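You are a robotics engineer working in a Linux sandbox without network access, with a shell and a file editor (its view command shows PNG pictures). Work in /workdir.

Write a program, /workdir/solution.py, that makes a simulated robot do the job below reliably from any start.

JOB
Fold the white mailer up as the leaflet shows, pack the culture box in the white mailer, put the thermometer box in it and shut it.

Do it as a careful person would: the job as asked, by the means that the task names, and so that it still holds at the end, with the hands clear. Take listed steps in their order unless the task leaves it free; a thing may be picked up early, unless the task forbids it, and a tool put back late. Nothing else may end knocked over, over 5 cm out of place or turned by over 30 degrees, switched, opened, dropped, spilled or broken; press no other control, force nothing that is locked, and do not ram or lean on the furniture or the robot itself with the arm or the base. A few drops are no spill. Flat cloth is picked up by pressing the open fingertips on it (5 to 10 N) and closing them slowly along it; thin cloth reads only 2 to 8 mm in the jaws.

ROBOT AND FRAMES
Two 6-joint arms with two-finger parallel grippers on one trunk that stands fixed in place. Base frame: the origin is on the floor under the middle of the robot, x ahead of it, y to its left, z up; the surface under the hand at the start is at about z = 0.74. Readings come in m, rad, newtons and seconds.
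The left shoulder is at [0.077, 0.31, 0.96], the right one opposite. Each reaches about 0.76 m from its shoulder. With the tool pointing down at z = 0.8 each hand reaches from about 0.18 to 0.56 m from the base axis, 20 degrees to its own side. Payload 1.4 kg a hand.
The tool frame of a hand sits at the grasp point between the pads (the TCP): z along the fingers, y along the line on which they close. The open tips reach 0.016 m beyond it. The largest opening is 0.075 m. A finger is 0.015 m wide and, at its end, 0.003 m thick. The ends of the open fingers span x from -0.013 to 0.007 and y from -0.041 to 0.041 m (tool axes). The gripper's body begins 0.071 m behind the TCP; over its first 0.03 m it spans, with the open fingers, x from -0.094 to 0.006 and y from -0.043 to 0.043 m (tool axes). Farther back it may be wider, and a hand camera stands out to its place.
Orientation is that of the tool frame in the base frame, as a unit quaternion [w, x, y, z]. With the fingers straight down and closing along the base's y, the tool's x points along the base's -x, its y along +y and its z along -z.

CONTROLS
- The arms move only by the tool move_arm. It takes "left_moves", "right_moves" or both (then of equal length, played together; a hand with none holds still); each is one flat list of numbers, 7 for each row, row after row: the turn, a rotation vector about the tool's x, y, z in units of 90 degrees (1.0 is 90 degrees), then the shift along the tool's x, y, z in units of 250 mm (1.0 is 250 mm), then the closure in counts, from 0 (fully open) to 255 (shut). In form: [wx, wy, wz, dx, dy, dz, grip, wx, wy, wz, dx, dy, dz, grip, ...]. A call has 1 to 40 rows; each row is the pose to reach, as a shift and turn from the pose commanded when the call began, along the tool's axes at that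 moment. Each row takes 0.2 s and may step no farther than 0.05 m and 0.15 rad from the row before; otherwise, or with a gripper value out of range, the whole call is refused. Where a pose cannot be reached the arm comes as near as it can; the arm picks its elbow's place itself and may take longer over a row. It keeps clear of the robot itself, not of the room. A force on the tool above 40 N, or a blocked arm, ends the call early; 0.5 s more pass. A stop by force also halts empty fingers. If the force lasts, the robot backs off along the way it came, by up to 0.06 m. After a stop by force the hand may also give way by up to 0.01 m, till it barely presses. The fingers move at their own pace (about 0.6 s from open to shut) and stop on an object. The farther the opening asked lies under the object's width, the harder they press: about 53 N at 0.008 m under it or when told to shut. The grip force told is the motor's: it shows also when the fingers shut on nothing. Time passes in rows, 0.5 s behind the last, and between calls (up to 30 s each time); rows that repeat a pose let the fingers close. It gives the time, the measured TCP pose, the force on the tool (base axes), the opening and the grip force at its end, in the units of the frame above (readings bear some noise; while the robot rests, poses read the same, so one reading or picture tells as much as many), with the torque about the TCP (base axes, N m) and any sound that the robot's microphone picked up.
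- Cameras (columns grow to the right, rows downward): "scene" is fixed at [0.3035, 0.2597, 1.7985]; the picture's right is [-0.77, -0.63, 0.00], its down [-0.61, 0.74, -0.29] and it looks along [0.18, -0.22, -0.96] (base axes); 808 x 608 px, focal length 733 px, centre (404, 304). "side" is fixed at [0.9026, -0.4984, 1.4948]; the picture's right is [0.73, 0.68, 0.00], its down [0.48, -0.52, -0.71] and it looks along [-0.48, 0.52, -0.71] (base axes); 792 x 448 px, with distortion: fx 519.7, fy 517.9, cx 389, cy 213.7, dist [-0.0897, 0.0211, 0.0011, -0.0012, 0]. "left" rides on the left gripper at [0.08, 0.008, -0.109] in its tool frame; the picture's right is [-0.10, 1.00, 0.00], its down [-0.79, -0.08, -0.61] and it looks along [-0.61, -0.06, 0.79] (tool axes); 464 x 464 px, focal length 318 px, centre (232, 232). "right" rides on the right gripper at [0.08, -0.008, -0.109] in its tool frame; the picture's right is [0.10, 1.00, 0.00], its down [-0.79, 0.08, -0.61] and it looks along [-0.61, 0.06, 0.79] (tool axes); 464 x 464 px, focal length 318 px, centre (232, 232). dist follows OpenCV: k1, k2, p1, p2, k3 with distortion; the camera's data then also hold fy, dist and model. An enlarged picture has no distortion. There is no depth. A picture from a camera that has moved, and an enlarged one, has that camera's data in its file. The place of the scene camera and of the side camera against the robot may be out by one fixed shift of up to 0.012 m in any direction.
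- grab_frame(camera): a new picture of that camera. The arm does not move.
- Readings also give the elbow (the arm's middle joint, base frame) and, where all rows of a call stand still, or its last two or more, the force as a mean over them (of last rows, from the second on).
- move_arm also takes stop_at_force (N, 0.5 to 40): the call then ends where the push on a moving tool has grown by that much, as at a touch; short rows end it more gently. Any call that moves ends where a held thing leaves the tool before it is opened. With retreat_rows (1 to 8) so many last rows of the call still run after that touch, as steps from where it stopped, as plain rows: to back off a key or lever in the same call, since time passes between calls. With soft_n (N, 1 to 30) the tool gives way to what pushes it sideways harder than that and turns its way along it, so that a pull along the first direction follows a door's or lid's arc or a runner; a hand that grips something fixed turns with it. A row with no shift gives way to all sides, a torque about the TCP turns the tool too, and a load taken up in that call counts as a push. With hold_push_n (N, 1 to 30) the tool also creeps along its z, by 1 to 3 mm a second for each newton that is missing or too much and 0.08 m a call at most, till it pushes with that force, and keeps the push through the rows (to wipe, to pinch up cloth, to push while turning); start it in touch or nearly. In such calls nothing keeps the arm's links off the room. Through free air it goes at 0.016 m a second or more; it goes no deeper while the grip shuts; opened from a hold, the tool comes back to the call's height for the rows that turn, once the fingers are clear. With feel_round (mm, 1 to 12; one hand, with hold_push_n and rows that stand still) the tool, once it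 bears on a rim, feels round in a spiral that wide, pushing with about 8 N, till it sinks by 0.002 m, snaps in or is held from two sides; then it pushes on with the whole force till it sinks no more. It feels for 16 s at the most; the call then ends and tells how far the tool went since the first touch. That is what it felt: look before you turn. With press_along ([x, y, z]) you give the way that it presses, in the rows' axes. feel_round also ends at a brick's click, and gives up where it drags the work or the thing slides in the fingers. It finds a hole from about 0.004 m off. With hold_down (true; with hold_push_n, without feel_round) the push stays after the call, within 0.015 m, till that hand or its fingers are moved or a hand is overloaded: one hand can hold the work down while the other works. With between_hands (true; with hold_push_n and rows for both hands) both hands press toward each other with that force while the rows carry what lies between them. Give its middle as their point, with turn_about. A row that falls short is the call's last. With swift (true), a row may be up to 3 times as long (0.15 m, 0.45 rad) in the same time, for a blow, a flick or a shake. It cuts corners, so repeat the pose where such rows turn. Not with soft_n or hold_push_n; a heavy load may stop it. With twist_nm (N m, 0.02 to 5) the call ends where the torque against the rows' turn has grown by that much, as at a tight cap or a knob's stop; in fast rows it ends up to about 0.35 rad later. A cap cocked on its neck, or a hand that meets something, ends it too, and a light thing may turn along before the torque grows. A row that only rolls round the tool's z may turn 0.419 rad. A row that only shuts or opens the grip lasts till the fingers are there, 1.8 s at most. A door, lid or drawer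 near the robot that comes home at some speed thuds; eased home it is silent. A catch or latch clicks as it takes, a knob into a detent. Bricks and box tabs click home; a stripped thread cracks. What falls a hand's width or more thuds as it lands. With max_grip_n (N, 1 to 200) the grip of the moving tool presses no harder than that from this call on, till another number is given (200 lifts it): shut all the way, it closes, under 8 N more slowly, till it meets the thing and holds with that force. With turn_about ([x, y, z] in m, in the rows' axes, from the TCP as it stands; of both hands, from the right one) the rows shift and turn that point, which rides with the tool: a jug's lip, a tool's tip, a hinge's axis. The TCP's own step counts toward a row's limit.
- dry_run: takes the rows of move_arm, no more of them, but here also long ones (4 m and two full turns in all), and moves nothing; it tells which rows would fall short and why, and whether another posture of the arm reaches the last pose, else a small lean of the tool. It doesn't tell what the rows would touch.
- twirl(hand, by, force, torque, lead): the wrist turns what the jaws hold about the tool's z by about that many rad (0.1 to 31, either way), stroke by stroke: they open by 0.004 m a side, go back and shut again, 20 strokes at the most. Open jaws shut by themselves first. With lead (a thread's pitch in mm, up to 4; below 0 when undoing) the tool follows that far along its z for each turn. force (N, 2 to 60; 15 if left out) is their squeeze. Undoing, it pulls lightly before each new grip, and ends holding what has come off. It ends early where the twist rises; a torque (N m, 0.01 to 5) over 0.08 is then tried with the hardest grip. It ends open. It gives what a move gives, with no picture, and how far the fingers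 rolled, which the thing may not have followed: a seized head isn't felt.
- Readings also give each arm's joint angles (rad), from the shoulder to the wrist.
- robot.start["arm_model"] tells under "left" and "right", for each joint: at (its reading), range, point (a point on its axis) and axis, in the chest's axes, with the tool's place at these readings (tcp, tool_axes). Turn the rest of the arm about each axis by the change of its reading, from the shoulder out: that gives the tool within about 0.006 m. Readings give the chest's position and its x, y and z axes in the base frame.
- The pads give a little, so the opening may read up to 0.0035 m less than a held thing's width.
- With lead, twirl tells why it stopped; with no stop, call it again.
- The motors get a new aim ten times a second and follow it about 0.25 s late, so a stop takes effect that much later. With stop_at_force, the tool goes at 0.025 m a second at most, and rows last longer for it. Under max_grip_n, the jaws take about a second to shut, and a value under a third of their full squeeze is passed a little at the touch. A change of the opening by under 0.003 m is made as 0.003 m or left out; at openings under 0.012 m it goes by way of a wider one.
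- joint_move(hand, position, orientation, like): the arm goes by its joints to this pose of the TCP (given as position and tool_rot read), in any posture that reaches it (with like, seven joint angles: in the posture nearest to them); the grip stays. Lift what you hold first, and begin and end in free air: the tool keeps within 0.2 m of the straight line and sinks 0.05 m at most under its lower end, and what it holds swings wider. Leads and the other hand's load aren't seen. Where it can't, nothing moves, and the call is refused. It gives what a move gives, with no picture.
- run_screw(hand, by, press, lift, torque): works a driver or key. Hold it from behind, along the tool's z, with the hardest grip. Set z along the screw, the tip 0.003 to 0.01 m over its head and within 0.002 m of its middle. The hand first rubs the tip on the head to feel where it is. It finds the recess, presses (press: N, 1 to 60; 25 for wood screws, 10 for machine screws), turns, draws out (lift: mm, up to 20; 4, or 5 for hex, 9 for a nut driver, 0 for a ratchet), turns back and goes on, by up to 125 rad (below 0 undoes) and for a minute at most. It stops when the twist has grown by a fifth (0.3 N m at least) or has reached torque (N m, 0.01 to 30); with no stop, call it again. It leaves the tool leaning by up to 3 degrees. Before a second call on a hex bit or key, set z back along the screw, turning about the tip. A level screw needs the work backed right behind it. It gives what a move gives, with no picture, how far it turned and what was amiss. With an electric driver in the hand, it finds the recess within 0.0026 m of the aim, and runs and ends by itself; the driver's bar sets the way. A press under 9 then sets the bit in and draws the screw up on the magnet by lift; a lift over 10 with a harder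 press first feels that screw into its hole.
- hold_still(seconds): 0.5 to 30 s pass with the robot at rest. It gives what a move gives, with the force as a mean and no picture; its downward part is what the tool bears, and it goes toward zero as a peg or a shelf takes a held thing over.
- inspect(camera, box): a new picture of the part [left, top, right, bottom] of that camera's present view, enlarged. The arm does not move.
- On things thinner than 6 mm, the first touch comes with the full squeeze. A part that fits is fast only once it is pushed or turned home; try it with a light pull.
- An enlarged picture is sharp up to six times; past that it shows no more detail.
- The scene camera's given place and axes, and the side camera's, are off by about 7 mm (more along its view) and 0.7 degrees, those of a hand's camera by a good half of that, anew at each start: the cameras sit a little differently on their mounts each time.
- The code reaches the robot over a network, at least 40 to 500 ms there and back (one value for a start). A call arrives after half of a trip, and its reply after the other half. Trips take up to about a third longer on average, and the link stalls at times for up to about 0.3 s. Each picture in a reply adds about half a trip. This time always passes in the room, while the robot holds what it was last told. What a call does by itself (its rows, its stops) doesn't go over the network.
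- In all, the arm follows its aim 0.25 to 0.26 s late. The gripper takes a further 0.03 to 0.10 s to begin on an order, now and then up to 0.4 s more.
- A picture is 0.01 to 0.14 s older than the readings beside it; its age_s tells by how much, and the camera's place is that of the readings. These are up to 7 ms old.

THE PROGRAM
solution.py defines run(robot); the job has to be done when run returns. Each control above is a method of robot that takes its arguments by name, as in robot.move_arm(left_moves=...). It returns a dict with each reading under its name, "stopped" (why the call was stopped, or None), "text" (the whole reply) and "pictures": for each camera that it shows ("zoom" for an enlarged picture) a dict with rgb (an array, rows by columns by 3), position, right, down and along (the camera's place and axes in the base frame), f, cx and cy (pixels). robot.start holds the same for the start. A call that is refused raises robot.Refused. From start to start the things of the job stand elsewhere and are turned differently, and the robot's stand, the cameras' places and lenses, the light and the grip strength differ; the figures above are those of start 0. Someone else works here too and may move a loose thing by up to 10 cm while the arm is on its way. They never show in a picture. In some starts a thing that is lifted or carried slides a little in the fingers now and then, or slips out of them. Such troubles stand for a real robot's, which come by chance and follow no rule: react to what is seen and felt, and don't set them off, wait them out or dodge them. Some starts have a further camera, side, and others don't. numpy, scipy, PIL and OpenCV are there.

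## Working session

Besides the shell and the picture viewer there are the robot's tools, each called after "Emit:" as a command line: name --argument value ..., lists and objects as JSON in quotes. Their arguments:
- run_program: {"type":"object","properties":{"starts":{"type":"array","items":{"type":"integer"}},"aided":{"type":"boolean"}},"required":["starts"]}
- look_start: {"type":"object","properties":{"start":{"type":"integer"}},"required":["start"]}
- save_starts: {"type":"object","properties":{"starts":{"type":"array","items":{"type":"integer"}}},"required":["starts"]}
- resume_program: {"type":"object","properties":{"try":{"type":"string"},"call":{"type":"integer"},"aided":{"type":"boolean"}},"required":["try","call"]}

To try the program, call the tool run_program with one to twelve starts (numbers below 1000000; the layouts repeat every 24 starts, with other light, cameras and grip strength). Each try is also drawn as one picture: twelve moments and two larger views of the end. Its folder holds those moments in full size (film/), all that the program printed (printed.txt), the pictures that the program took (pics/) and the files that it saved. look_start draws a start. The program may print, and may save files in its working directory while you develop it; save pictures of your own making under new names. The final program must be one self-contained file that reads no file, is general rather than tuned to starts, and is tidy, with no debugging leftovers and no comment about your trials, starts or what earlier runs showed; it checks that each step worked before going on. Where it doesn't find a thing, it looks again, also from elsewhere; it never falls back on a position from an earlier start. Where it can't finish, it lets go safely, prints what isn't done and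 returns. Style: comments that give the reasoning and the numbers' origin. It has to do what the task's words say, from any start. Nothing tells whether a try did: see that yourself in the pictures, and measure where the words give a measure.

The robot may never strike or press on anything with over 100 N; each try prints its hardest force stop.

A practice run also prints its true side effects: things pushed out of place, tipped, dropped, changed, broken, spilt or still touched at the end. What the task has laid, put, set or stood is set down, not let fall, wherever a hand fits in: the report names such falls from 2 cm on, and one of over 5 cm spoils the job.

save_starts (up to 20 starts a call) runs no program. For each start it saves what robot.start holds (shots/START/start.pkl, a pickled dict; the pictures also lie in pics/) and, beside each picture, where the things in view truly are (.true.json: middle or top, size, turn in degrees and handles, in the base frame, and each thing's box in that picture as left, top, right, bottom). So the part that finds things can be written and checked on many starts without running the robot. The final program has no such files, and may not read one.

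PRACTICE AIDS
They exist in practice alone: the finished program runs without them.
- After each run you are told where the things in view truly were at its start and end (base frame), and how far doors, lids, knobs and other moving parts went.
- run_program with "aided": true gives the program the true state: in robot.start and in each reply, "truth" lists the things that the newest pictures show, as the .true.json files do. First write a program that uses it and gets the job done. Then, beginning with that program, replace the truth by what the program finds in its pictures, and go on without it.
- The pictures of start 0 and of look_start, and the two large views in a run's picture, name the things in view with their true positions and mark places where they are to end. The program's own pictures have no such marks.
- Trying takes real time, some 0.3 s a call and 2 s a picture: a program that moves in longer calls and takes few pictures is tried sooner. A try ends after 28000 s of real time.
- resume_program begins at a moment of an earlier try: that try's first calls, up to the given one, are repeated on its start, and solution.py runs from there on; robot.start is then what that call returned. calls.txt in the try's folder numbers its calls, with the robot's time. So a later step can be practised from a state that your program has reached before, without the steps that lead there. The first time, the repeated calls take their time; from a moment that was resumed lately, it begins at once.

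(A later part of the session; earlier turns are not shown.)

```bash
cd /workdir; cat src/d_rig.py
```

```text
from c_things import *


# ------------------------------------------------- where the hands truly are
def gravity_torques(hand, q):
    """Rough torques of the arm's own weight; they only serve to scale its sag."""
    t, pts, axes = forward(hand, q)
    masses = np.array([0, 1.4, 1.0, 0.45, 0.4, 0.6])
    centres = np.array([pts[0], (pts[1] + pts[2]) / 2, (pts[2] + pts[3]) / 2, (pts[3] + pts[4]) / 2, pts[5],
                        apply(t, [-0.044, 0, -0.09])])
    moments = np.cumsum((masses[:, None] * centres)[::-1], 0)[::-1] - np.cumsum(masses[::-1])[::-1, None] * pts
    return -9.81 * (moments[:, 1] * axes[:, 0] - moments[:, 0] * axes[:, 1])


def beam_gap(t):
    """How far the hand is from where the robot refuses it, at the beam under its shoulders (by dry_run, to 4 mm)."""
    x, y, z = apply(t, HAND_BODY).T
    return (x[(z < 0.88) & (np.abs(y) < 0.44)] - 0.161).min(initial=1.0)


class Arm:
    """The readings come from the motors. What lies between them and the true tool pose is
    fitted at each start: the joints' zero errors, sag and play, and the place of the arm's foot."""

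    # zero errors (rad), sag (rad / N m), play (rad), foot (rad, m): typical values and their spread
    MEAN = np.r_[np.zeros(6), [0, 7e-4, 5e-4, 9e-3, 0.012, 0], [-0.0023, -0.0012, -5e-4, -9e-4, -0.0025, -0.0013],
                 [0, -0.015, 0, 0, 0, 0]]
    SIGMA = np.r_[[0.02, 0.015, 0.02, 0.05, 0.04, 0.03], [1e-6, 5e-4, 1e-3, 5e-3, 8e-3, 1e-6], np.full(6, 8e-4),
                  [0.006, 0.01, 0.015, 0.025, 0.025, 0.005]]
    # How far a command has to lead each joint before friction lets it move (rad, and rad more for
    # each N m of its load), and how far it hangs under its command; all as read in free air.
    FRICTION = np.array([0.007, 0.01, 0.008, 0.02, 0.016, 0.0125])
    LOAD_FRICTION = np.array([0, 0.002, 0.002, 0.007, 0, 0])
    DROOP = np.array([0, 0.003, 0.002, 0.0015, 0, 0])
    # The joints' stiffness (N m / rad), from the forces read while pressing on the table.
    STIFFNESS = np.array([70, 75, 70, 12, 10, 8])

    def __init__(self, hand):
        self.hand = hand
        self.errors = self.MEAN.copy()
        self.mount = None
        self.friction, self.droop = self.FRICTION.copy(), self.DROOP.copy()
        self.q = None
        self.heading = np.zeros(6)
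        self.command = None
        self.goal = None
        self.lags = []
        self.opening = OPEN
        self.grip_limit = 200
        self.sent = None
        self.carrying = self.jolted = False
        self.way_back = []

    def foot(self, errors):
        shoulder = pose(None, LINES[self.hand][0][0])
        return shoulder @ twist(errors[18:]) @ inv(shoulder)

    def true_pose(self, q=None, heading=None, errors=None):
        q, heading = (self.q, self.heading) if q is None else (q, heading)
        e = self.errors if errors is None else errors
        bent = q + e[:6] + e[6:12] * gravity_torques(self.hand, q) + e[12:18] * heading
        return self.foot(e) @ forward(self.hand, bent)[0]

    def motor_angles(self, t):
        """Motor angles that put the tool truly at t (play aside), and their margin to the limits."""
        e = self.errors
        q, margin = inverse(self.hand, inv(self.foot(e)) @ t)
        q = q - e[:6] - e[6:12] * gravity_torques(self.hand, q)
        return q, min(margin, (q - Q_MIN).min(), (Q_MAX - q).min())

    def nearest_angles(self, aim):
        """The same for an aim. One that lies at the edge of the reach is tilted about its fingertip, by up
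        to 15 degrees: about the line between the fingertips, or any way if they are shut."""
        best = self.motor_angles(aim.t)
        for angle in np.radians(np.arange(1, 16)):
            if best[1] > 0.03:
                break
            axes = [way * aim.t[:3, k] for k in ((1, 0) if aim.gap < 0.001 and not self.carrying else (1,)) for way in (1, -1)]
            best = max([best] + [self.motor_angles(about(aim.tip(), axis, angle) @ aim.t) for axis in axes], key=lambda b: b[1])
        return best

    def trunk_gap(self, t, q=None):
        """How far the open hand stays ahead of the trunk, which ends at x = 0.135, and of what the
        robot allows at these motor angles."""
        read = forward(self.hand, self.motor_angles(t)[0] if q is None else q)[0]
        return min(apply(inv(self.foot(self.errors)) @ t, HAND_BODY)[:, 0].min() - 0.135, beam_gap(read))

    def ease(self, t):
        """The margin to the joints' limits or, if that is less, to the trunk; 0.01 m counts as 0.1 rad."""
        q, margin = self.motor_angles(t)
        return min(margin, 10 * self.trunk_gap(t, q) - 0.05)

    def load_friction(self, q):
        return self.LOAD_FRICTION * np.abs(gravity_torques(self.hand, q))

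    def tip(self):
        """Where the fingertip that the hand works with truly is."""
        return apply(self.true_pose(), [0, self.goal.y, TIP_Z])

    def miss(self):
        return self.goal.tip() - self.tip()

    def shortfall(self):
        """The further force that would bring the fingertip from where it is to where it should be."""
        t, pts, axes = forward(self.hand, self.q)
        levers = np.cross(axes, apply(t, [0, self.goal.y, TIP_Z]) - pts)
        return np.linalg.solve(levers.T @ (levers / self.STIFFNESS[:, None]), self.miss())

    def calibrate(self, told_mount, fingers, views):
        """Fit the errors to camera poses that were measured on the blank."""
        def weight(information, floor):
            spread = np.linalg.inv(information + np.eye(6)) + np.diag(floor ** 2)
            return np.linalg.cholesky(np.linalg.inv(spread)).T

        # What the model leaves unexplained is about 2 mrad and 0.5 mm.
        weights = [weight(v[3], np.array([0.002] * 3 + [0.0005] * 3)) for v in views]
        finger_weight = weight(fingers[1], np.array([0.002] * 3 + [0.0005] * 3))

        def misses(x):
            errors, mount = self.MEAN + x[:24] * self.SIGMA, told_mount @ twist(x[24:] * MOUNT_SIGMA)
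            out = [x, finger_weight @ (x[24:] * MOUNT_SIGMA - fingers[0])]
            for (q, heading, seen, _), w in zip(views, weights):
                d = inv(seen) @ self.true_pose(q, heading, errors) @ mount
                out.append(w @ np.r_[rotvec(d[:3, :3]), d[:3, 3]])
            return np.concatenate(out)

        fit = least_squares(misses, np.zeros(30), loss="soft_l1", f_scale=2.5, max_nfev=25)
        self.errors = self.MEAN + fit.x[:24] * self.SIGMA
        self.mount = told_mount @ twist(fit.x[24:] * MOUNT_SIGMA)
        return np.sqrt(np.mean(fit.fun[36:] ** 2))


class Trouble(Exception):
    """A step went wrong; the text says how."""


def need(condition, otherwise):
    if not condition:
        raise Trouble(otherwise)


class Aim:
    """What a hand is to do at one moment: its true pose, its opening, and the force (base
    axes) with which it pushes at a fingertip, which lies at this y of the tool."""

    def __init__(self, t, gap, push=0, y=0.0):
        self.t, self.gap, self.push, self.y = t, gap, np.zeros(3) + push, y

    def tip(self):
        return apply(self.t, [0, self.y, TIP_Z])

    def towards(self, other, s):
        """Part of the way to another aim; the fingertip goes straight."""
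        y = self.y + s * (other.y - self.y)
        r = blend(self.t, other.t, s)[:3, :3]
        tip = self.tip() + s * (other.tip() - self.tip())
        return Aim(pose(r, tip - r @ [0, y, TIP_Z]), self.gap + s * (other.gap - self.gap),
                   self.push + s * (other.push - self.push), y)

    def shifted(self, by):
        return Aim(pose(None, by) @ self.t, self.gap, y=self.y)

    def pushing(self, force):
        aim = copy.copy(self)
        aim.push = np.zeros(3) + force
        return aim


def through(start, aims, step=0.012):
    """One aim for each row of 0.2 s: at most step (m), and 6 rad or 600 N for each metre of it."""
    path = []
    for b in aims:
        a = path[-1] if path else start
        d, turned = apart(a.t, b.t)
        n = int(max(d, turned / 6, np.linalg.norm(b.push - a.push) / 600, abs(b.gap - a.gap) / 2) / step) + 1
        path += [a.towards(b, (i + 1) / n) for i in range(n)]
    return path


class Rig:
    """Both arms, driven along true poses with their errors and friction allowed for."""

    def __init__(self, robot):
        self.robot = robot
        self.arms = {hand: Arm(hand) for hand in HANDS}
        self.reply = None
        self.clicks = 0
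        self.note(robot.start)
        for hand, arm in self.arms.items():
            arm.mount = inv(self.read_pose(hand)) @ Picture(robot.start["pictures"][hand]).told

    def read_pose(self, hand):
        w, x, y, z = self.reply[hand + "_tool_rot"]
        return pose(Rotation.from_quat([x, y, z, w]).as_matrix(), self.reply[hand + "_position"])

    def note(self, reply):
        self.reply = reply
        self.clicks += sum(line.count("click") for line in reply["text"].splitlines() if line.startswith("heard"))
        for hand, arm in self.arms.items():
            arm.q = np.array(reply[hand + "_joint angles"])[[0, 1, 3, 4, 5, 6]]
            arm.opening = reply[hand + "_gripper_width"]
        return reply

    def take_over(self, hand):
        """Rows count from the last command, which no reading tells: give one that is known."""
        arm = self.arms[hand]
        t = forward(hand, arm.q)[0]
        x, y, z, w = Rotation.from_matrix(t[:3, :3]).as_quat()
        try:
            self.note(self.robot.joint_move(hand=hand, position=t[:3, 3].tolist(), orientation=[w, x, y, z],
                                            like=np.insert(arm.q, 2, 0).tolist()))
            arm.jolted = False
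        except self.robot.Refused:
            # Close to the trunk this is refused; the reading has to do till the hand is in the open.
            arm.jolted = True
        arm.command = t
        self.resume(hand)

    def resume(self, hand):
        """Go on from where a hand truly is."""
        arm = self.arms[hand]
        arm.goal = Aim(arm.true_pose(), arm.goal.gap if arm.goal else OPEN)

    def commands(self, arm, path):
        """Joint commands for a path. The joints are springs with friction: each is led by its
        friction the way it moves, and by the twist that gives the wanted force."""
        mark, out = arm.nearest_angles(arm.goal)[0], []
        for aim in path:
            q, margin = arm.nearest_angles(aim)
            need(margin > -0.03, "the %s hand cannot reach %s" % (arm.hand, np.round(aim.tip(), 3)))
            # A joint turns round only once the path has gone back by more than the readings' grain.
            moved = np.abs(q - mark) > np.where((q - mark) * arm.heading > 0, 0, 0.002)
            arm.heading = np.where(moved, np.sign(q - mark), arm.heading)
            mark = np.where(moved, q, mark)
            lead = arm.heading * (arm.friction + arm.load_friction(q) - arm.errors[12:18]) - arm.droop
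            t, pts, axes = forward(arm.hand, q)
            lead += np.cross(axes, apply(t, [0, aim.y, TIP_Z]) - pts) @ aim.push / arm.STIFFNESS
            # A hard push puts the command well behind the hand, at times too near the trunk.
            t = forward(arm.hand, q + lead)[0]
            lack = 0.009 - beam_gap(t)
            q = inverse(arm.hand, pose(None, lack * EX) @ t)[0] if lack > 0 else q + lead
            out.append(np.r_[np.clip(q, Q_MIN + 0.002, Q_MAX - 0.002), aim.gap])
        arm.goal = path[-1]
        return out

    def follow(self, rest=1, **paths):
        """Move the named hands along their paths, together; rest more rows let them settle."""
        wanted = [self.commands(self.arms[hand], path) for hand, path in paths.items()]
        steps = [np.array([qs[min(k, len(qs) - 1)] for qs in wanted]) for k in range(max(map(len, wanted)) + rest)]
        hands = list(paths)
        for _ in range(len(steps) // 10 + 8):
            hands, steps = self.play(hands, steps)
            if not steps:
                return
        raise Trouble("the move keeps being stopped")

    def play(self, hands, steps):
        """One call of move_arm for the first of these joint commands; returns the hands and commands still to do."""
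        arms = [self.arms[hand] for hand in hands]
        last = np.array([np.r_[inverse(arm.hand, arm.command)[0], q[6]] for arm, q in zip(arms, steps[0])])
        rows = []
        for step in steps:
            # Rows are put in where a step would pass the robot's limits of 0.05 m and 0.15 rad.
            gaps = [apart(forward(hand, a)[0], forward(hand, b)[0]) for hand, a, b in zip(hands, last, step)]
            n = max(max(int(d / 0.046), int(a / 0.14)) for d, a in gaps) + 1
            rows += [last + (step - last) * (i + 1) / n for i in range(n)]
            last = step
        moves = {}
        for k, arm in enumerate(arms):
            numbers = []
            for row in rows[:40]:
                d = inv(arm.command) @ forward(arm.hand, row[k])[0]
                closure = round(255 * np.clip(1 - row[k, 6] / OPEN, 0, 1))
                numbers += [*(rotvec(d[:3, :3]) / (np.pi / 2)), *(d[:3, 3] / 0.25), closure]
            moves[arm.hand + "_moves"] = [float(v) for v in numbers]
        reply = self.note(self.robot.move_arm(**moves, max_grip_n=min(arm.grip_limit for arm in arms)))
        for arm, sent in zip(arms, rows[:40][-1]):
            arm.command, arm.sent = forward(arm.hand, sent)[0], sent
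        trouble = reply["stopped"] or next((key for key in reply if "out of reach" in key), None)
        if not trouble:
            return hands, rows[40:]
        if "now the measured one" not in trouble:
            for hand in hands:
                self.take_over(hand)
            raise Trouble(trouble)
        # A stop leaves both hands with commands that are known only roughly.
        for hand, arm in self.arms.items():
            arm.command, arm.jolted = self.read_pose(hand), True
        row = re.search(r"row (\d+)", trouble)
        if "held thing" in trouble and row and not any(arm.carrying for arm in arms):
            # A flap that slides off a pad counts as a lost load, which it is not. The stop has
            # also eased the hand that holds the work down, so that one joins in from here on.
            holders = [hand for hand, arm in self.arms.items() if hand not in hands and arm.goal.push.any()]
            k = int(row.group(1)) - 1
            return hands + holders, [np.vstack([row, *(self.arms[hand].sent for hand in holders)]) for row in rows[k:k + 1] + rows[k:]]
        for hand in HANDS:
            self.resume(hand)
        raise Trouble(trouble)

    def go(self, hand, *aims, step=0.012, rest=1):
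        self.follow(rest, **{hand: through(self.arms[hand].goal, aims, step)})

    def arrive(self, hand, *aims, step=0.012, within=0.0025):
        """Go through free air, and once or twice more if the fingertip ends too far off."""
        self.go(hand, *aims, step=step, rest=2)
        for _ in range(2):
            if np.linalg.norm(self.arms[hand].miss()) > within:
                self.resume(hand)
                self.go(hand, aims[-1], rest=2)

    def swing(self, hand, target, start=None, step=0.035):
        """A path to an aim that is straight in the joints, for long ways through free air."""
        arm = self.arms[hand]
        start = start or arm.goal
        a, b = arm.nearest_angles(start)[0], arm.nearest_angles(target)[0]
        n = max(int(np.abs(b - a).max() / (3 * step)), int(apart(start.t, target.t)[0] / step)) + 1
        return [Aim(arm.true_pose(a + (b - a) * (i + 1) / n, 0), target.gap) for i in range(n - 1)] + [target]

    def learn_friction(self, hand):
        """After a move through free air, each joint trails its command by its friction and droop."""
        arm = self.arms[hand]
        arm.lags.append((arm.heading, inverse(hand, arm.command)[0] - arm.q - arm.heading * arm.load_friction(arm.q)))
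        headings, lags = (np.array(v) for v in zip(*arm.lags))
        for i in range(6):
            rows = np.r_[np.c_[headings[:, i], -np.ones(len(lags))], np.eye(2)]
            arm.friction[i], arm.droop[i] = np.linalg.pinv(rows) @ np.r_[lags[:, i], arm.FRICTION[i], arm.DROOP[i]]

    def hand_picture(self, hand):
        arm = self.arms[hand]
        pic = Picture(self.robot.grab_frame(camera=hand)["pictures"][hand])
        pic.pose = arm.true_pose() @ arm.mount
        pic.hide([apply(arm.true_pose(), p) for p in hand_parts(arm.opening)[:9]] + self.body(OTHER[hand]), 6)
        return pic

    def body(self, hand):
        """Convex pieces that cover a hand and its arm."""
        arm = self.arms[hand]
        t = arm.true_pose()
        _, pts, axes = forward(hand, arm.q)
        # The fifth joint's motor stands out ahead of the wrist.
        pts[5] += 0.07 * SIDE[hand] * axes[4]
        pts = apply(arm.foot(arm.errors), pts)
        ball = 0.05 * np.concatenate([np.eye(3), -np.eye(3), box_corners(*[(-0.577, 0.577)] * 3)])
        links = [np.concatenate([pts[i] + ball, pts[j] + ball]) for i, j in ((1, 2), (2, 3), (3, 5), (4, 5))]
        return [apply(t, p) for p in hand_parts(arm.opening)] + links
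```

```bash
cd /workdir; cat src/l_job.py src/k_push.py src/i_plan.py
```

```text
from k_push import *


# ------------------------------------------------------------------ the job
class Job(Arranger):
    """The steps in their order; each is checked in pictures, and repeated if it has not worked."""

    def __init__(self, robot):
        super().__init__(robot)
        self.shut = False

    def withdraw(self, hand):
        """Stop pushing, set down what the hand carries, open it, and draw it back from the work."""
        arm = self.arms[hand]
        self.resume(hand)
        if arm.carrying and arm.way_back:
            self.go(hand, *arm.way_back, rest=2)
        while arm.carrying and arm.opening > 0.02 and arm.miss()[2] > -0.006 and arm.goal.tip()[2] > TABLE + 0.012:
            self.go(hand, arm.goal.shifted(-0.008 * EZ), rest=2)
        arm.carrying, arm.grip_limit = False, 200
        self.go(hand, Aim(arm.goal.t, min(OPEN, arm.opening + 0.02)))
        if self.degrees("front") < 10:
            self.go(hand, self.backed(arm.goal, 70 * (lowest(arm.goal.t) < TABLE + 0.05)), step=0.02, rest=0)
            self.park(hand)
        elif lowest(arm.goal.t) < TABLE + 0.14:
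            self.leave(SIDE_OF[hand], 70)
        else:
            self.travel(SIDE_OF[hand], self.aside(SIDE_OF[hand], arm.goal), self.ready(SIDE_OF[hand]))

    def let_go(self):
        """After a mishap the hand that works goes first, and the one that holds the work down last."""
        for hand in sorted(HANDS, key=lambda hand: np.linalg.norm(self.arms[hand].goal.push)):
            for _ in range(3):
                try:
                    self.withdraw(hand)
                    break
                except (Trouble, self.robot.Refused):
                    self.take_over(hand)

    def attempt(self, what, action):
        """Whether an action went through without a mishap."""
        try:
            action()
            return True
        except (Trouble, self.robot.Refused) as trouble:
            print("While %s: %s" % (what, trouble))
            self.let_go()
            return False

    def step(self, what, done, work, check, tries=3, enough=None):
        """Work and check till a step is done. If it never is, the job goes on only if that is enough."""
        for _ in range(tries):
            if done():
                return
            self.attempt(what, work)
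            need(self.attempt(what, check) or self.attempt(what, check), "the outcome of %s cannot be seen" % what)
        need((enough or done)(), "%s did not come right in %d tries" % (what, tries))

    def put_aside(self, name, swept=()):
        self.step("moving the %s aside" % name, lambda: self.better_place(name, swept) is None,
                  lambda: self.move_box(name, self.better_place(name, swept)),
                  lambda: (self.find_box(name, self.hand_for(name)), self.park(self.hand_for(name))), enough=lambda: True)

    def lay_out(self):
        self.map_table()
        swept = self.swept()
        for name in SIZES:
            self.put_aside(name, swept)
        self.push_into_place()

    def push_into_place(self):
        self.step("laying the blank out", self.laid_out, self.push_blank, self.find_blank, 16, lambda: self.laid_out(2))
        for side in HAND_AT:
            self.travel(side, self.ready(side))
        self.look()

    def fold(self, what, done, work, check, tries=3, enough=None):
        """A step at the mailer, which is first put back if it has been shoved or moved."""
        def placed_work():
            if self.degrees("front") < 45 and not self.laid_out(2):
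                self.park(*HANDS)
                self.push_into_place()
            elif self.degrees("front") > 70 and self.degrees("lid") < 25 and not 5 < self.degrees("back") < 27:
                self.step("putting the mailer back", lambda: self.laid_out(1.2), self.drag_mailer, self.look, 2, lambda: True)
            work()

        self.step(what, done, placed_work, check, tries, enough)

    def fold_walls(self):
        def ears(ear, wall):
            return [((ear, side), -60, 20) for side in HAND_AT if self.degrees(wall) > 45]

        self.fold("raising the front wall", lambda: self.degrees("front") > 79, self.raise_front,
                  lambda: self.look(("front", 0, 110), *ears("front ear", "front")), 4, lambda: self.degrees("front") > 70)
        self.fold("lifting the lid", lambda: self.degrees("back") > 27, self.lift_lid,
                  lambda: self.look(("back", 0, 60), (("wing", 1), 0, 60), tips=(0, 7, 14, 21)), 4)
        self.fold("raising the back wall", lambda: self.degrees("back") > 79, self.raise_back,
                  lambda: self.look(("back", 0, 110), ("lid", -20, 40), (("wing", 1), 0, 45), *ears("back ear", "back")),
                  4, lambda: self.degrees("back") > 70)
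        self.goal = BEST_X

    def fold_in_ears(self):
        for side in HAND_AT:
            self.fold("folding the ears in", lambda: not self.loose_ears(side), lambda: self.fold_ears(side),
                      lambda: self.look((("front ear", side), -50, 110), (("back ear", side), -50, 110)))

    def fold_sides(self):
        for side in HAND_AT:
            self.fold("folding a side wall", lambda: self.latched(side), lambda: self.fold_side(side),
                      lambda: self.look_at_side(side), 6)

    def pack_box(self, name):
        def work():
            self.put_aside(name)
            self.pack(name)

        self.fold("packing the " + name, lambda: name in self.packed, work, lambda: self.look_for(name), 5)

    def fold_flaps(self):
        self.attempt("looking into the mailer", self.look_inside)
        self.fold("making room for the wings", lambda: not self.astray, lambda: self.draw_in(*self.astray[0]),
                  self.look_inside, 4, lambda: True)
        self.fold("folding the tuck", lambda: self.felt_home("tuck"), self.fold_tuck, self.look)
        for side in HAND_AT:
            self.fold("folding a wing", lambda: self.degrees("wing", side) > 84, lambda: self.fold_wing(side),
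                      lambda: self.look((("wing", side), 0, 120)))

    def look_at_lid(self):
        """A lid that has not caught springs back to about 55 degrees, with the tuck in plain view."""
        shape = self.look(("lid", -5, 92), guesses=[{"lid": lid, "tuck": tuck} for lid, tuck in ((55, 55), (55, 66), (55, 97), (25, 66), (10, 66))])
        self.shut = self.degrees("lid") > 86 and min(self.seen_through(shape, lid) for lid in (58, 70, 80)) > 0.5
        if not self.shut and self.degrees("lid") > 86:
            self.expect("lid", 1, 55)
            self.expect("tuck", 1, 62)

    def close(self):
        self.fold("shutting the lid", lambda: self.shut, self.shut_lid, self.look_at_lid, 4)
        self.park(*HANDS)

    def stages(self):
        return [("finding the blank", self.survey), ("laying the work out", self.lay_out),
                ("raising the front and back walls", self.fold_walls), ("folding the ears in", self.fold_in_ears),
                ("folding the side walls", self.fold_sides), ("packing the culture box", lambda: self.pack_box(CULTURE)),
                ("packing the thermometer box", lambda: self.pack_box(THERMOMETER)),
                ("folding the tuck and the wings", self.fold_flaps), ("shutting the lid", self.close)]


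def run(robot):
    job = Job(robot)
    stages = job.stages()
    for k, (_, stage) in enumerate(stages):
        try:
            stage()
        except (Trouble, robot.Refused) as trouble:
            job.let_go()
            print("Stopped: %s. Not done: %s." % (trouble, ", ".join(name for name, _ in stages[k:])))
            return
    print("The mailer is folded, packed and shut.")
from j_pack import *


# With the floor's middle here, the front folds clear the trunk and the far ones are within reach.
BEST_X = 0.385


def squared(x):
    """The mailer's pose straight before the robot."""
    return pose(turn(EZ, -np.pi / 2), on_table(x))


class Arranger(Packer):
    """Lays the work out: the blank square before the robot with its lid away from it, the boxes beside it."""

    def __init__(self, robot):
        super().__init__(robot)
        self.goal, self.barred = None, []

    def map_table(self):
        views = [(self.scene_picture(), self.white["scene"])]
        for hand, name in zip(HANDS, SIZES):
            views.append((self.overview(hand), self.white[hand]))
            if not self.spot(name, views[-1][0], hand):
                self.find_box(name, hand)
            self.park(*HANDS)
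        self.table = Table(views, panel_corners(self.base, {}) + [corners_of(*box) for box in self.boxes.items()])
        # While the lid lies flat, the leaflet may keep the blank short of its best place.
        self.goal = max([0.345] + [x for x in BEST_X - np.arange(0, 0.04, 0.005)
                                   if self.table.read(self.table.room, on_table(x - 1j * SPARSE_RIM)).min() > 0.017])

    def laid_out(self, slack=1.0):
        return in_place(flat(self.base[:3, 3]), flat(self.base[:3, 0]), self.goal, slack)

    def pushes(self, boxes):
        """Pushes that keep clear of the leaflet and of these boxes."""
        room = self.table.distances(1 - self.table.drawn([corners_of(name, self.boxes[name]) for name in boxes]))
        return plan_pushes(self.table, np.minimum(room, self.table.room), self.barred,
                           flat(self.base[:3, 3]), flat(self.base[:3, 0]), self.goal)

    def swept(self):
        """Points that the blank's rim passes on the shortest way to its place."""
        pts = [self.goal - 1j * SPARSE_RIM]
        for _, k, j, place, heading in [] if self.laid_out() else self.pushes([]):
            pts.append((place + heading * (PUSH_PLACE[k, :j + 1, None] + PUSH_HEADING[k, :j + 1, None] * SPARSE_RIM)).ravel())
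        return np.concatenate(pts)

    def suits(self, name, t, swept, spare):
        """Whether a box at t would be out of the way, and could be packed from there, with spare (m) left over."""
        hand = self.hand_for(name)
        rim = flat(apply(t, box_corners(np.linspace(-0.5, 0.5, 5), (-0.5, 0.5), (0,)) * SIZES[name]))
        end = self.beside(name, SIDE_OF[hand], 0, squared(BEST_X))
        # While they fold, the hands come down to the boxes' height 0.28 m to the side, and 0.36 m at the side flaps.
        clear = not len(swept) or (np.abs(rim[:, None] - swept).min() > 0.04 + spare and np.all(
            np.abs(rim.imag) - spare > np.where(np.abs(rim.real - BEST_X) < 0.065 + spare, 0.37, 0.295)))
        return (clear and self.table.read(self.table.inset, on_table(rim)).min() > 0.014 + spare
                and self.best_grip(name, hand, t, end, PACKING_GRIPS[name])[0] > 0.07 + 6 * spare)

    def better_place(self, name, swept):
        """The nearest place that suits a box; None if it lies at one, or if there is none."""
        hand, box = self.hand_for(name), self.boxes[name]
        if self.suits(name, box, swept, 0):
            return None
        # The camera is to face the robot there, more or less.
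        spots = [pose(turn(EZ, np.pi + SIDE[hand] * yaw), [x, y * SIDE[hand], box[2, 3]])
                 for x in np.arange(0.26, 0.53, 0.02) for y in np.arange(0.34, 0.52, 0.02) for yaw in (-0.5, 0, 0.5, 1)]
        spots.sort(key=lambda t: apart(t, box)[0] - 0.5 * abs(t[1, 3]))
        return next((t for spare in (0.013, 0.005) for t in spots if self.suits(name, t, swept, spare)), None)

    def push_blank(self):
        """Plan the pushes anew and make the first of them."""
        plan = self.pushes(self.boxes)
        need(plan, "there is no room to push the blank")
        hand, k, j, place, heading = plan[0]
        arm = self.arms[hand]
        aims = self.poking(hand, on_table(place + heading * np.r_[PUSH_START[k], PUSH_TIP[k, :j + 1]]))
        self.barred.append(flat(aims[0].tip()))
        self.follow(0, **{hand: self.flight(hand, aims[0].shifted(0.05 * EZ))})
        self.arrive(hand, aims[0].shifted(0.008 * EZ), step=0.016)
        # The edge is 3 mm high, so the tip slides on the table, with 3 N; its drag is made up for as it shows.
        self.go(hand, aims[0], aims[0].pushing(-3 * EZ), step=0.003)
        path, drag = through(aims[0], aims[1:], 0.01), 2.5
        steps = [(b, unit(b.tip() - a.tip())) for a, b in zip([aims[0]] + path, path)]

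        def slide(part):
            self.follow(**{hand: [aim.pushing(drag * way - 3 * EZ) for aim, way in part]})
            return np.clip(drag + 0.5 * arm.shortfall() @ part[-1][1], 0, 5)

        for i in range(0, len(steps), 6):
            drag = slide(steps[i:i + 6])
        for _ in range(2):
            if arm.miss() @ steps[-1][1] > 0.004:
                drag = slide(steps[-1:])
        self.resume(hand)
        self.go(hand, arm.goal.shifted(0.05 * EZ - 0.008 * steps[-1][1]), step=0.02, rest=0)
        self.barred.pop()
        self.park(hand)
        self.expected = (place + heading * PUSH_PLACE[k, j], heading * PUSH_HEADING[k, j], len(plan), hand, k, TRAVELS[j])

    def drag_mailer(self):
        """Once the front wall is up, it is the handle by which the mailer is brought back to its place."""
        side = 1 if self.base[1, 3] < 0 else -1
        self.hold_front(side, 0)
        start, aims = self.base, []
        for s in np.linspace(0, 1, 9):
            self.base = blend(start, squared(self.goal), s)
            aims.append(self.on_front(side))
        self.boxes.update({name: self.base @ inv(start) @ self.boxes[name] for name in self.packed})
        self.go(HAND_AT[side], *aims, step=0.008, rest=2)
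        self.leave_front(side)
from h_lid import *

# ------------------------------------------------ pushing the blank into place
# The flat blank cannot be gripped, and a finger pressed on it slips; so it is pushed by its edges.
# It slides slowly, so a push f at r from its centroid moves it along f and turns it by r x f / RHO^2.
# Poses on the table are complex numbers here: a place and a heading of length 1.
CENTROID, RHO = 0.07j, 0.17
TRAVELS = np.array([3, 6, 10, 15, 22, 32, 45, 62, 82, 105, 130, 160, 195]) / 1000
# A fingertip is about 5 mm in radius, and is set down this far off the edge.
TIP_RADIUS, RUN_UP = 0.005, 0.012
SHOULDERS = {hand: 0.06 + 0.3j * SIDE[hand] for hand in HANDS}


def flat(pts):
    return pts[..., 0] + 1j * pts[..., 1]


def on_table(z):
    return np.stack([np.real(z), np.imag(z), np.full(np.shape(z), TABLE)], -1)


def make_pushes():
    """All pushes, in the frame of the blank before them: where the fingertip is set down and, for
    each of TRAVELS, the blank's place and heading, and the tip's place and way."""
    # Straight pieces of the outline with room for a finger: (x, y in mm, outward normal in degrees).
    edges = [(28, -124.7, -90), (75, -124.7, -90), (118, -121.5, -87), (157.9, -92, 0), (190, -58, -87), (220, -56.6, -87),
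             (238, -32.4, 0), (234.9, 0, 0), (238, 32.4, 0), (220, 56.6, 87), (190, 58, 87), (157.9, 92, 0),
             (139, 166.5, -32), (146.5, 199, 0), (125, 226.8, 70), (87.6, 266, 0), (45, 302, 90)]
    edges += [(-x, y, 180 - a) for x, y, a in edges]
    # Friction on the edge holds up to 26 degrees off its normal; half of that is left for errors.
    x, y, a, slant = np.array([(*edge, slant) for edge in edges for slant in (-13, 0, 13)]).T[..., None]
    normal = np.exp(1j * np.radians(a))
    touch, force = (x + 1j * y) / 1000, -normal * np.exp(1j * np.radians(slant))
    spin = (np.conj(touch - CENTROID) * force).imag / RHO ** 2 + 1e-6
    way = force + 1j * spin * (touch - CENTROID)
    heading = np.exp(1j * spin * TRAVELS / np.abs(way))
    place = (CENTROID + 1j * force / spin) * (1 - heading)
    tip = touch + TIP_RADIUS * normal
    return tip + RUN_UP * normal, place, heading, place + heading * tip, heading * way / np.abs(way)


PUSH_START, PUSH_PLACE, PUSH_HEADING, PUSH_TIP, PUSH_WAY = make_pushes()
SPARSE_RIM = flat(blank_outline(0.045)[0])
SPARSE_RIM = SPARSE_RIM[(np.abs(SPARSE_RIM.real) > 0.135) | (np.abs(SPARSE_RIM.imag - 0.06) > 0.16)]


def in_place(place, heading, goal, slack=1.0):
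    """Whether the mailer lies where the folds have room: within 11 mm along x, 22 mm across and 5 degrees."""
    off = place - goal
    return np.max(np.abs([off.real / 0.011, off.imag / 0.022, np.angle(1j * heading) / 0.087]), 0) < slack


def plan_pushes(table, room, barred, place, heading, goal, width=120):
    """Beam search for the fewest pushes that bring the blank to goal with its lid straight ahead.
    room is the map of distances to obstacles, and barred are places where a push has gone wrong.
    Each push is (hand, number, travel's number, place, heading)."""
    def clearance(places, headings):
        rim = places[..., None] + headings[..., None] * SPARSE_RIM
        # The robot's stand begins behind x = 0.08.
        return np.minimum(table.read(room, on_table(rim)), rim.real - 0.08).min(-1)

    wanted = min(0.025, *clearance(np.array([place, goal]), np.array([heading, -1j]))) - 0.003
    places, headings, plans, nearest = np.array([place]), np.array([heading]), [[]], (np.inf, [])
    for _ in range(7):
        p, h = places[:, None, None], headings[:, None, None]
        tips, ways = p + h * np.concatenate([PUSH_START, PUSH_TIP], 1), h * np.concatenate([PUSH_WAY[:, :1], PUSH_WAY], 1)
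        pts = on_table(tips)
        free = (table.read(table.inset, pts) > 0.015) & (table.read(room, pts) > 0.04) & (tips.real > 0.225)
        for spot in barred:
            free &= np.abs(tips - spot) > 0.02
        radii = []
        for shoulder in SHOULDERS.values():
            # Far out the fingers have to slant outwards; pushed that way, their tip would dig in.
            r = np.abs(tips - shoulder)
            outwards = (ways * np.conj(tips - shoulder)).real / r
            radii.append(np.maximum.accumulate(np.where((r > 0.19) & (r < np.where(outwards > 0.3, 0.47, 0.57)), r, np.inf), 2))
        free = np.logical_and.accumulate(free & np.isfinite(np.min(radii, 0)), 2)[..., 1:]
        after, turned = p + h * PUSH_PLACE, h * PUSH_HEADING
        free[free] = (clearance(after[free], turned[free]) > wanted) & (
            table.read(table.inset, on_table(after[free] + turned[free] * CENTROID)) > 0.07)
        found = np.argwhere(np.logical_and.accumulate(free, 2))
        if not len(found):
            break
        after, turned = after[tuple(found.T)], turned[tuple(found.T)]
        off, angle = after - goal + CENTROID * (turned + 1j), np.angle(1j * turned)
        distance = np.hypot(np.abs(off), 1.3 * RHO * angle)
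        # Of poses that are much alike only the best goes on, so that detours get their turn.
        grain = 2.0 ** np.round(np.log2(0.004 + distance / 8))
        cells = np.round(np.c_[off.real, off.imag, RHO * angle] / grain[:, None]) @ [1, 1e3, 1e6] + grain
        order = np.argsort(distance)
        order = order[np.sort(np.unique(cells[order], return_index=True)[1])[:width]]
        plans = [plans[i] + [(HANDS[int(radii[1][i, k, j + 1] < radii[0][i, k, j + 1])], k, j, places[i], headings[i])]
                 for i, k, j in found[order]]
        places, headings = after[order], turned[order]
        done = np.flatnonzero(in_place(places, headings, goal, 0.45))
        if len(done):
            return plans[done[0]]
        nearest = min(nearest, (distance.min() + 0.003 * len(plans[0]), plans[0]), key=lambda c: c[0])
    return nearest[1]
```

```bash
cd /workdir; cat src/x.py; cat mkdev.sh; cat /tmp/sub.py; cat /tmp/n3.py; cat runs/102_start253/printed.txt | tail -60
```

```text
"""experiment helpers (M frame in mm)"""
from l_job import *
import dev, clear, sys, pickle
def short(k): return k if isinstance(k,str) else {'front ear':'fe','back ear':'be'}.get(k[0],k[0][0])+'RL'[k[1]<0]
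D=np.radians
NAME={'front':'front wall','back':'back wall','lid':'lid','tuck':'tuck flap'}
for s_,w_ in ((1,'right'),(-1,'left')):
    NAME.update({('outer',s_):w_+' outer wall',('top',s_):w_+' wall top',('inner',s_):w_+' inner wall',('front ear',s_):w_+' front ear',('back ear',s_):w_+' back ear',('wing',s_):w_+' lid wing'})
def caller():
    f=sys._getframe(2)
    while f.f_code.co_name in('follow','go','arrive','travel','sweep'): f=f.f_back
    return f.f_code.co_name+str(f.f_lineno)
class Dev:
    cams=('scene',); quiet=False; fake=False; clicks=0; low=[]
    def trace_calibration(j,hand,views,misfit): print(hand,len(views),'views',round(misfit,2))
    def where(j,h,y=None): a=j.arms[h]; return apply(inv(j.base)@a.true_pose(),[0,a.goal.y if y is None else y,TIP_Z])*1000
    def rep(j,h,label,y=None): j.fake or j.quiet or label in('holding','rolled','pinched','slid','gripped','set down') or print(label,h[0],j.where(h,y),'miss',j.where(h,y)-apply(inv(j.base),j.arms[h].goal.tip())*1000,'F',j.base[:3,:3].T@np.array(j.reply[h+'_force']),'w',round(j.reply[h+'_gripper_width']*1000,1),j.reply[h+'_grip_force'])
    def snap(j,label,cams=('side',),**k): dev.snap(j,label,cams=cams,**k)
    watch=(); verbose=False
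    def trace(j,h,axes):
        if j.fake or not j.watch or not j.verbose: return
        a=j.arms[h]; print('   ',j.ang(*j.watch),'push',axes.T@a.goal.push,'miss',1000*axes.T@(apply(a.true_pose(),[0,a.goal.y,TIP_Z])-a.goal.tip()),'F',-axes.T@j.reply[h+'_force'])
    def true_angles(j):
        T=dev.truth(j); return {k:D(T[n]['now']) for k,n in NAME.items() if n in T and 'now' in T[n]}
    def pictures(j,base): j._pics=super().pictures(base); return j._pics
    def look(j,*searches,label=None,**kw):
        label=label or sys._getframe(1).f_code.co_name+str(sys._getframe(1).f_lineno)
        if j.fake: return j.flush(label)
        b0,A0,G0=j.base,dict(j.angles),dict(j.give); T={}
        try: shape=super().look(*searches,**kw)
        finally:
            pics=j._pics; del j._pics
            for r in j.robot.recent[-3:]: T.update({t['name'].replace('white mailer','').strip():t for t in r.get('truth') or []})
            TA={k:D(T[n]['now']) for k,n in NAME.items() if n in T and 'now' in T[n]}
            j.robot.npic+=1; pickle.dump((label,[dev.pack(p) for p in pics],b0,A0,G0,searches,kw,TA),open(f'look_{j.robot.npic:03d}.pkl','wb'))
            ims=[cv2.resize(p.rgb[...,::-1],(int(464*p.rgb.shape[1]/p.rgb.shape[0]),464),interpolation=cv2.INTER_AREA) for p in pics]; im=np.hstack(ims); cv2.putText(im,label,(8,30),0,1,(0,255,255),2); cv2.imwrite(f'look_{j.robot.npic:03d}.jpg',im)
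        pickle.dump((dev.pack(j.scene_picture()),j.base,dict(j.angles)),open(f'full_{j.robot.npic:03d}.pkl','wb'))
        d=inv(b0)@j.base
        print('look',j.robot.npic,f'c{j.robot.n} | {shape.share():.2f} moved {d[0,3]*1000:.0f},{d[1,3]*1000:.0f},{np.degrees(d[1,0]):.1f}',' '.join(short(k)+f'={np.degrees(v):.0f}'+(f'({np.degrees(TA[k]):.0f}!)' if abs(TA.get(k,v)-v)>D(3) else '') for k,v in j.angles.items() if j.give[k]>.05 and abs(v-j.told.get(k,0))>D(2) or abs(TA.get(k,v)-v)>D(3)))
        j.told=dict(j.angles); dev.save(j,f'L{j.robot.npic}',True)
        return shape
    told={}
    def trace_box(j,name,pic,cam,t,length,share,was=None):
        T=[x for x in j.robot.last.get('truth') or [] if x['name']==name]; im=pic.rgb[...,::-1].copy(); s=f'{name[:5]} {cam} {length*1000:.0f} {share:.2f}'
        if t is not None:
            for p in box_outline(pic,name,t,j.panels())[1]: cv2.circle(im,tuple(np.round(p).astype(int)),1,(255,0,0),-1)
            if was is not None: d=inv(was)@t; s+=f' slid {d[:3,3]*1000} tilt {np.degrees(rotvec(d[:3,:3])[1]):.0f}'
            else: s+=f' at {t[0,3]:.3f},{t[1,3]:.3f},{np.degrees(heading_of(t)):.0f} M{apply(inv(j.base),t[:3,3])[:2]*1000}'
        cv2.putText(im,s[:22],(8,30),0,.8,(0,255,255),2); j.robot.npic+=1; cv2.imwrite(f'box_{j.robot.npic:03d}.jpg',im)
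        if share<.93 or was is None or np.linalg.norm(d[:3,3])>.004: print('  box',j.robot.npic,s)
    def spot(j,*a): return j.fake or super().spot(*a)
    def hand_picture(j,h): return None if j.fake else super().hand_picture(h)
    def sits_well(j,n,h): return j.fake or super().sits_well(n,h)
    def find_blank(j):
        pic=super().find_blank(); e=j.__dict__.pop('expected',None); p,h=flat(j.base[:3,3]),flat(j.base[:3,0])
        if e: print(f'  push {e[3][0]} k{e[4]} {e[5]*1000:.0f}/{e[2]} -> {p.real:.3f},{p.imag:.3f},{np.degrees(np.angle(h)):.1f} err {(p-e[0]).real*1000:.0f},{(p-e[0]).imag*1000:.0f},{np.degrees(np.angle(h/e[1])):.1f}')
        return pic
    use_truth=True; near={}; tips=False
    def flush(j,label=''):
        print('--',label,'; '.join(f'{k[0]}={v[0]*1000:.0f}({v[1]} {v[2]} {v[3]})' for k,v in j.near.items() if j.tips or not k[1])); j.near.clear()
    def peek(j,label=''):
        if j.fake: return j.flush(label)
    def ang(j,*names):
        if j.fake: return ''
        T=dev.truth(j); m=T.get('')
        return ' '.join(f"{''.join(w[0] for w in n.split())}={T[n]['now'] if n in T else '?'}" for n in names)+(f" @{m['centre'][0]},{m['centre'][1]},{m['yaw']:.0f}" if m else '')
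    logged={}
    def log(j,who,hands):
        s=f'{j.robot.n} {who}'; v=lambda a:','.join(f'{x:.0f}' for x in a); R=j.base[:3,:3].T
        for h in hands:
            a=j.arms[h]; s+=f' {h[0]}[{v(j.where(h))}] m[{v(-1000*R@a.miss())}] p[{v(R@a.goal.push)}] F[{v(R@np.array(j.reply[h+"_force"]))}] w{a.opening*1000:.0f}/{j.reply[h+"_grip_force"]:.0f}'
        now={short(k):np.degrees(x) for k,x in j.true_angles().items()}; m=dev.truth(j).get('')
        if m: now.update(X=m['centre'][0]*1000,Y=m['centre'][1]*1000,yaw=m['yaw'],tilt=m['tilt'])
        ch={k:x for k,x in now.items() if abs(x-j.logged.get(k,0))>1.4}; j.logged={**j.logged,**ch}
        open('trace.txt','a').write(s+' | '+' '.join(f'{k}={x:.0f}' for k,x in ch.items())+'\n')
    def follow(j,rest=1,**paths):
        n=max(len(p) for p in paths.values()); worst=(9,); near={}; reach=(9,)
        for k in list(range(0,n,1 if j.fake else 3))+[n-1]:
            a={h:(paths[h][min(k,len(paths[h])-1)] if h in paths else j.arms[h].goal) for h in HANDS}
            worst=min(worst,clear.hands(j.arms['left'],a['left'].t,a['left'].gap,j.arms['right'],a['right'].t,a['right'].gap)+(k,))
            for h in paths:
                worst=min(worst,clear.trunk(j.arms[h],a[h].t,a[h].gap)+(k,)); reach=min(reach,(j.arms[h].motor_angles(a[h].t)[1],h,k))
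            if j.fake:
                A=next((x.angles for x in a.values() if hasattr(x,'angles')),j.angles)
                for h in HANDS:
                    if h in paths or A is not j.angles:
                        for name,(d,part) in [*clear.mailer(a[h].t,a[h].gap,j.base,A,True).items(),*[(n,(d,l.upper())) for n,(d,l) in clear.links(j.arms[h],a[h].t,j.base,A).items()]]:
                            key=h[0]+':'+clear.nm(name)+'*'*part.isupper()
                            if d<near.get(key,(.005,))[0]: near[key]=(d,part,k,' '.join(f'{short(c)}{np.degrees(a):.0f}' for c,a in A.items() if abs(a-j.angles.get(c,0))>.01))
        who=j.robot.n+1 if not j.fake else __import__('sys')._getframe(0).f_code.co_name and caller()
        if worst[0]<0.005: print('!! clearance',round(worst[0]*1000),worst[1:],'of',n,'call',who)
        if reach[0]<(.15 if j.fake else 0.05): print('!! reach',round(reach[0],2),reach[1:],'of',n,'call',who)
        if not j.fake:
            try: return super().follow(rest,**paths)
            finally: j.log(caller(),paths)
        for h,p in paths.items():
            for aim in p:
                w=apply(inv(j.base)@aim.t,clear.shape(round(aim.gap*1000))[0][::7]); j.low.append(w[w[:,2]<.03])
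        for k,v in near.items():
            key=(k,'tip' in v[1])
            if v[0]<j.near.get(key,(9,))[0]: j.near[key]=(v[0],v[1],who,v[3])
        j.rows+=n+rest+3
        for h,p in paths.items():
            arm=j.arms[h]; arm.goal=p[-1].towards(p[-1],0); arm.q=arm.motor_angles(arm.goal.t)[0]; arm.opening=max(arm.goal.gap,abs(arm.goal.y)/.522)
            j.reply[h+'_grip_force']=10 if .001<arm.goal.gap<.066 else 0
_through=through
def through_dev(start,aims,step=0.012):
    path=[]; last=start
    for b in aims:
        seg=_through(last,[b],step); A=getattr(last,'angles',None) or getattr(b,'angles',None); last=b
        if hasattr(b,'angles'):
            for i,x in enumerate(seg): x.angles={k:A.get(k,0)+(v-A.get(k,0))*(i+1)/len(seg) for k,v in b.angles.items()}
        path+=seg
    return path
for m_ in ('d_rig','f_moves','g_fold','h_lid','j_pack','k_push'): sys.modules[m_].through=through_dev
class X(Dev,Job): pass
def upgrade(j):
    for a in j.arms.values():
        a.__dict__={**Arm(a.hand).__dict__,**a.__dict__}
        if a.friction[1]>.018: a.friction=a.friction-[0,.017,.01,.003,0,0]; a.lags=[]
    if not hasattr(j,'give'): j.give={k:LOOSE if abs(v)>.05 else FIRM for k,v in j.angles.items()}
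    for k,v in dict(white={},boxes={},packed=[],table=None,grip=None,astray=[],barred=[]).items(): j.__dict__.setdefault(k,v)
    return j
def load(robot,run,name,cls=X):
    j=dev.load(cls,robot,run,name); j.start_no=dev.start_no(); return upgrade(j)
def offline(run,name,cls=X):
    import pickle,glob
    n,d=pickle.load(open(glob.glob(f'/workdir/runs/{run}*/ck_{name}.pkl')[0],'rb')); j=cls.__new__(cls); j.__dict__.update(d); return upgrade(j)
def fake(x=.39,y=0,yaw=-90,**A):
    from plan import ang
    j=offline('022','survey'); j.fake=True; j.rows=0; j.reply={**{h+'_grip_force':0 for h in HANDS},**{h+'_force':[0,0,25] for h in HANDS}}; j.base=pose(turn(EZ,D(yaw)),[x,y,TABLE]); j.angles={**dict.fromkeys(CREASES,0.),**ang(**A)}
    j.give={k:LOOSE if abs(v)>.05 else FIRM for k,v in j.angles.items()}
    for s,h in HAND_AT.items():
        a=j.arms[h]; a.errors=Arm.MEAN.copy(); a.errors[18:]=0; a.goal=j.ready(s); a.q=a.motor_angles(a.goal.t)[0]
    return j
KEYS=['survey','laid','walls','ears','sides','cult','therm','flaps','shut']
def stages(j,first=None,last='shut'):
    """run the stages after checkpoint `first` up to `last`, saving checkpoints"""
    import time,traceback
    j.__dict__.setdefault('shut',False); a=KEYS.index(first)+1 if first in KEYS else KEYS.index(first[1:]) if first else 0
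    for key,(name,stage) in list(zip(KEYS,j.stages()))[a:KEYS.index(last)+1]:
        j.stage_key=key
        try: stage()
        except (Trouble,j.robot.Refused) as t:
            print('STOPPED in',name,':',t,[f'{f.name}:{f.lineno}' for f in traceback.extract_tb(t.__traceback__)][1:]); j.let_go(); return False
        dev.save(j,key)
    return True
def fresh(robot):
    j=X(dev.Proxy(robot)); j.start_no=dev.start_no(); return j
def tab(j,label,side=1):
    T=dev.truth(j); w='right' if side>0 else 'left'
    try: o,t,i=[T[w+n]['now'] for n in(' outer wall',' wall top',' inner wall')]
    except KeyError: print(label,'no truth'); return
    p=panel_poses(np.eye(4),{('outer',1):D(o),('top',1):D(t),('inner',1):D(i)})[('inner',1)]
    h=HAND_AT[side]
    print(label,o,t,i,'back',T.get('back wall',{}).get('now'),'tab',1000*apply(p,[.238,0,.0015])[[0,2]],'tip',j.where(h,0),'F',j.base[:3,:3].T@np.array(j.reply[h+'_force']),'w',round(j.reply[h+'_gripper_width']*1000,1),j.reply[h+'_grip_force'],'clicks',j.clicks)
#!/bin/bash
# mkdev.sh                 -> whole chain ; mkdev.sh RUN CK [LAST] -> resume (CK = stage key or Lnn = after look nn)
if [ -z "$1" ] || [ "$1" = - ]; then body="stages(fresh(robot),None,'${2:-shut}')"
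elif [[ "$2" == L* ]]; then body="j=load(robot,'$1','$2'); stages(j,'>'+j.stage_key,'${3:-shut}')"
else body="stages(load(robot,'$1','$2'),'$2','${3:-shut}')"; fi
printf "import sys; sys.path.insert(0,'/workdir/src')\nfrom x import *\ndef run(robot):\n    $body\n" > /workdir/solution.py
def sub(path,old,new):
    path='/workdir/src/'+path+'.py'; s=open(path).read(); assert s.count(old)==1,(path,old,s.count(old)); open(path,'w').write(s.replace(old,new))
import sys; sys.path.insert(0,'/workdir/src')
from x import *
j=offline('100_start253','laid'); print(j.base[:3,3]*1000,j.goal); arm=j.arms['right']; print(arm.errors*1000)
print([round(j.table.read(j.table.room,on_table(x-1j*SPARSE_RIM)).min()*1000) for x in np.arange(.345,.39,.005)])
side=1; outward=np.array([0,-1.,0]); upright=attitude(1,18,0,-90); finger=-side*np.sign(upright[:,1]@outward)
for deg in (-3.5,10,25,42):
  for f in (0,8,15,22):
    aim=j.at(1,(70,-51,3),turn(np.cross(outward,EZ),D(deg))@upright,69,finger,(0,0,-f))
    q,_=arm.nearest_angles(aim); t,pts,axes=forward('right',q); lead=np.cross(axes,apply(t,[0,aim.y,TIP_Z])-pts)@aim.push/arm.STIFFNESS
    t=forward('right',q+lead)[0]; P=apply(t,HAND_BODY); i=P[:,0].argmin()
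    points,ax=LINES['right']; T=np.eye(4); F=[]
    for k in range(5): T=T@about(points[k],ax[k],(q+lead)[k]-Q_REF[k]); F.append(T@pose(None,[0,-.3,0]))
    L={n:apply(F[v[0]],box_corners(*v[1:])) for n,v in clear.LB.items()}
    print(deg,f,'gap',round(beam_gap(t)*1000),'min',P[i]*1000,clear.PN[i//8],'tip',apply(t,[0,0,.016])*1000,{n:tuple(np.round(p[p[:,0].argmin()]*1000)) for n,p in L.items() if n in('j4','grip')}.__repr__().replace('np.float64',''),np.degrees(q+lead))
left 9 views 0.55
right 10 views 0.69
checkpoint survey call 49 t 102.0
  box 1 cultu left 304 1.00 at 0.323,0.206,10 M[-251.6  161.8]
  box 2 therm right 368 1.00 at 0.323,-0.379,1 M[ 161.3 -252.7]
  box 3 cultu left 304 1.00 at 0.322,0.207,10 M[-252.8  162.3]
While moving the culture box aside: the culture box is not between the fingers
  box 4 cultu left 300 1.00 at 0.401,0.230,10 M[-212.9  234.2]
  box 5 cultu left 304 1.00 at 0.401,0.231,10 M[-213.6  235. ]
  box 6 cultu left 284 1.00 at 0.398,0.417,180 M[-347.3  364. ]
  box 7 therm right 344 1.00 at 0.321,-0.379,1 M[ 160.1 -254.3]
  box 8 therm right 376 1.00 at 0.361,-0.399,0 M[ 202.  -240.2]
  push r k23 160/3 -> 0.317,-0.002,-66.0 err 12,-0,0.8
  push l k87 105/2 -> 0.350,-0.022,-84.2 err 3,11,-1.5
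  push r k9 32/1 -> 0.350,-0.003,-89.1 err -2,-4,-0.4
look 9 c134 | 0.98 moved -0,-0,0.0 
checkpoint laid call 134 t 273.6
look 10 c147 | 0.98 moved 0,-0,-0.1 
While raising the front wall: the front wall's crease has not broken
look 11 c157 | 0.98 moved -0,0,-0.0 
look 12 c170 | 0.98 moved 0,-1,-0.1 
While raising the front wall: the front wall's crease has not broken
look 13 c180 | 0.98 moved 0,0,0.0 
look 14 c193 | 0.98 moved 0,-1,-0.1 
While raising the front wall: the front wall's crease has not broken
look 15 c203 | 0.98 moved -0,-0,-0.0 
call 211 STOPPED row 2 (right hand): the force on the tool passed its limit at 40 N (the readings are from after the stop)
While raising the front wall: stopped in row 2 (right hand): the force on the tool passed its limit at 40 N (the readings are from after the stop); the commanded pose is now the measured one
!! reach -0.02 ('right', 3) of 4 call 216
look 16 c223 | 0.98 moved 0,-5,-0.2 
STOPPED in raising the front and back walls : raising the front wall did not come right in 4 tries ['fold_walls:93', 'fold:87', 'step:57', 'need:139']
```

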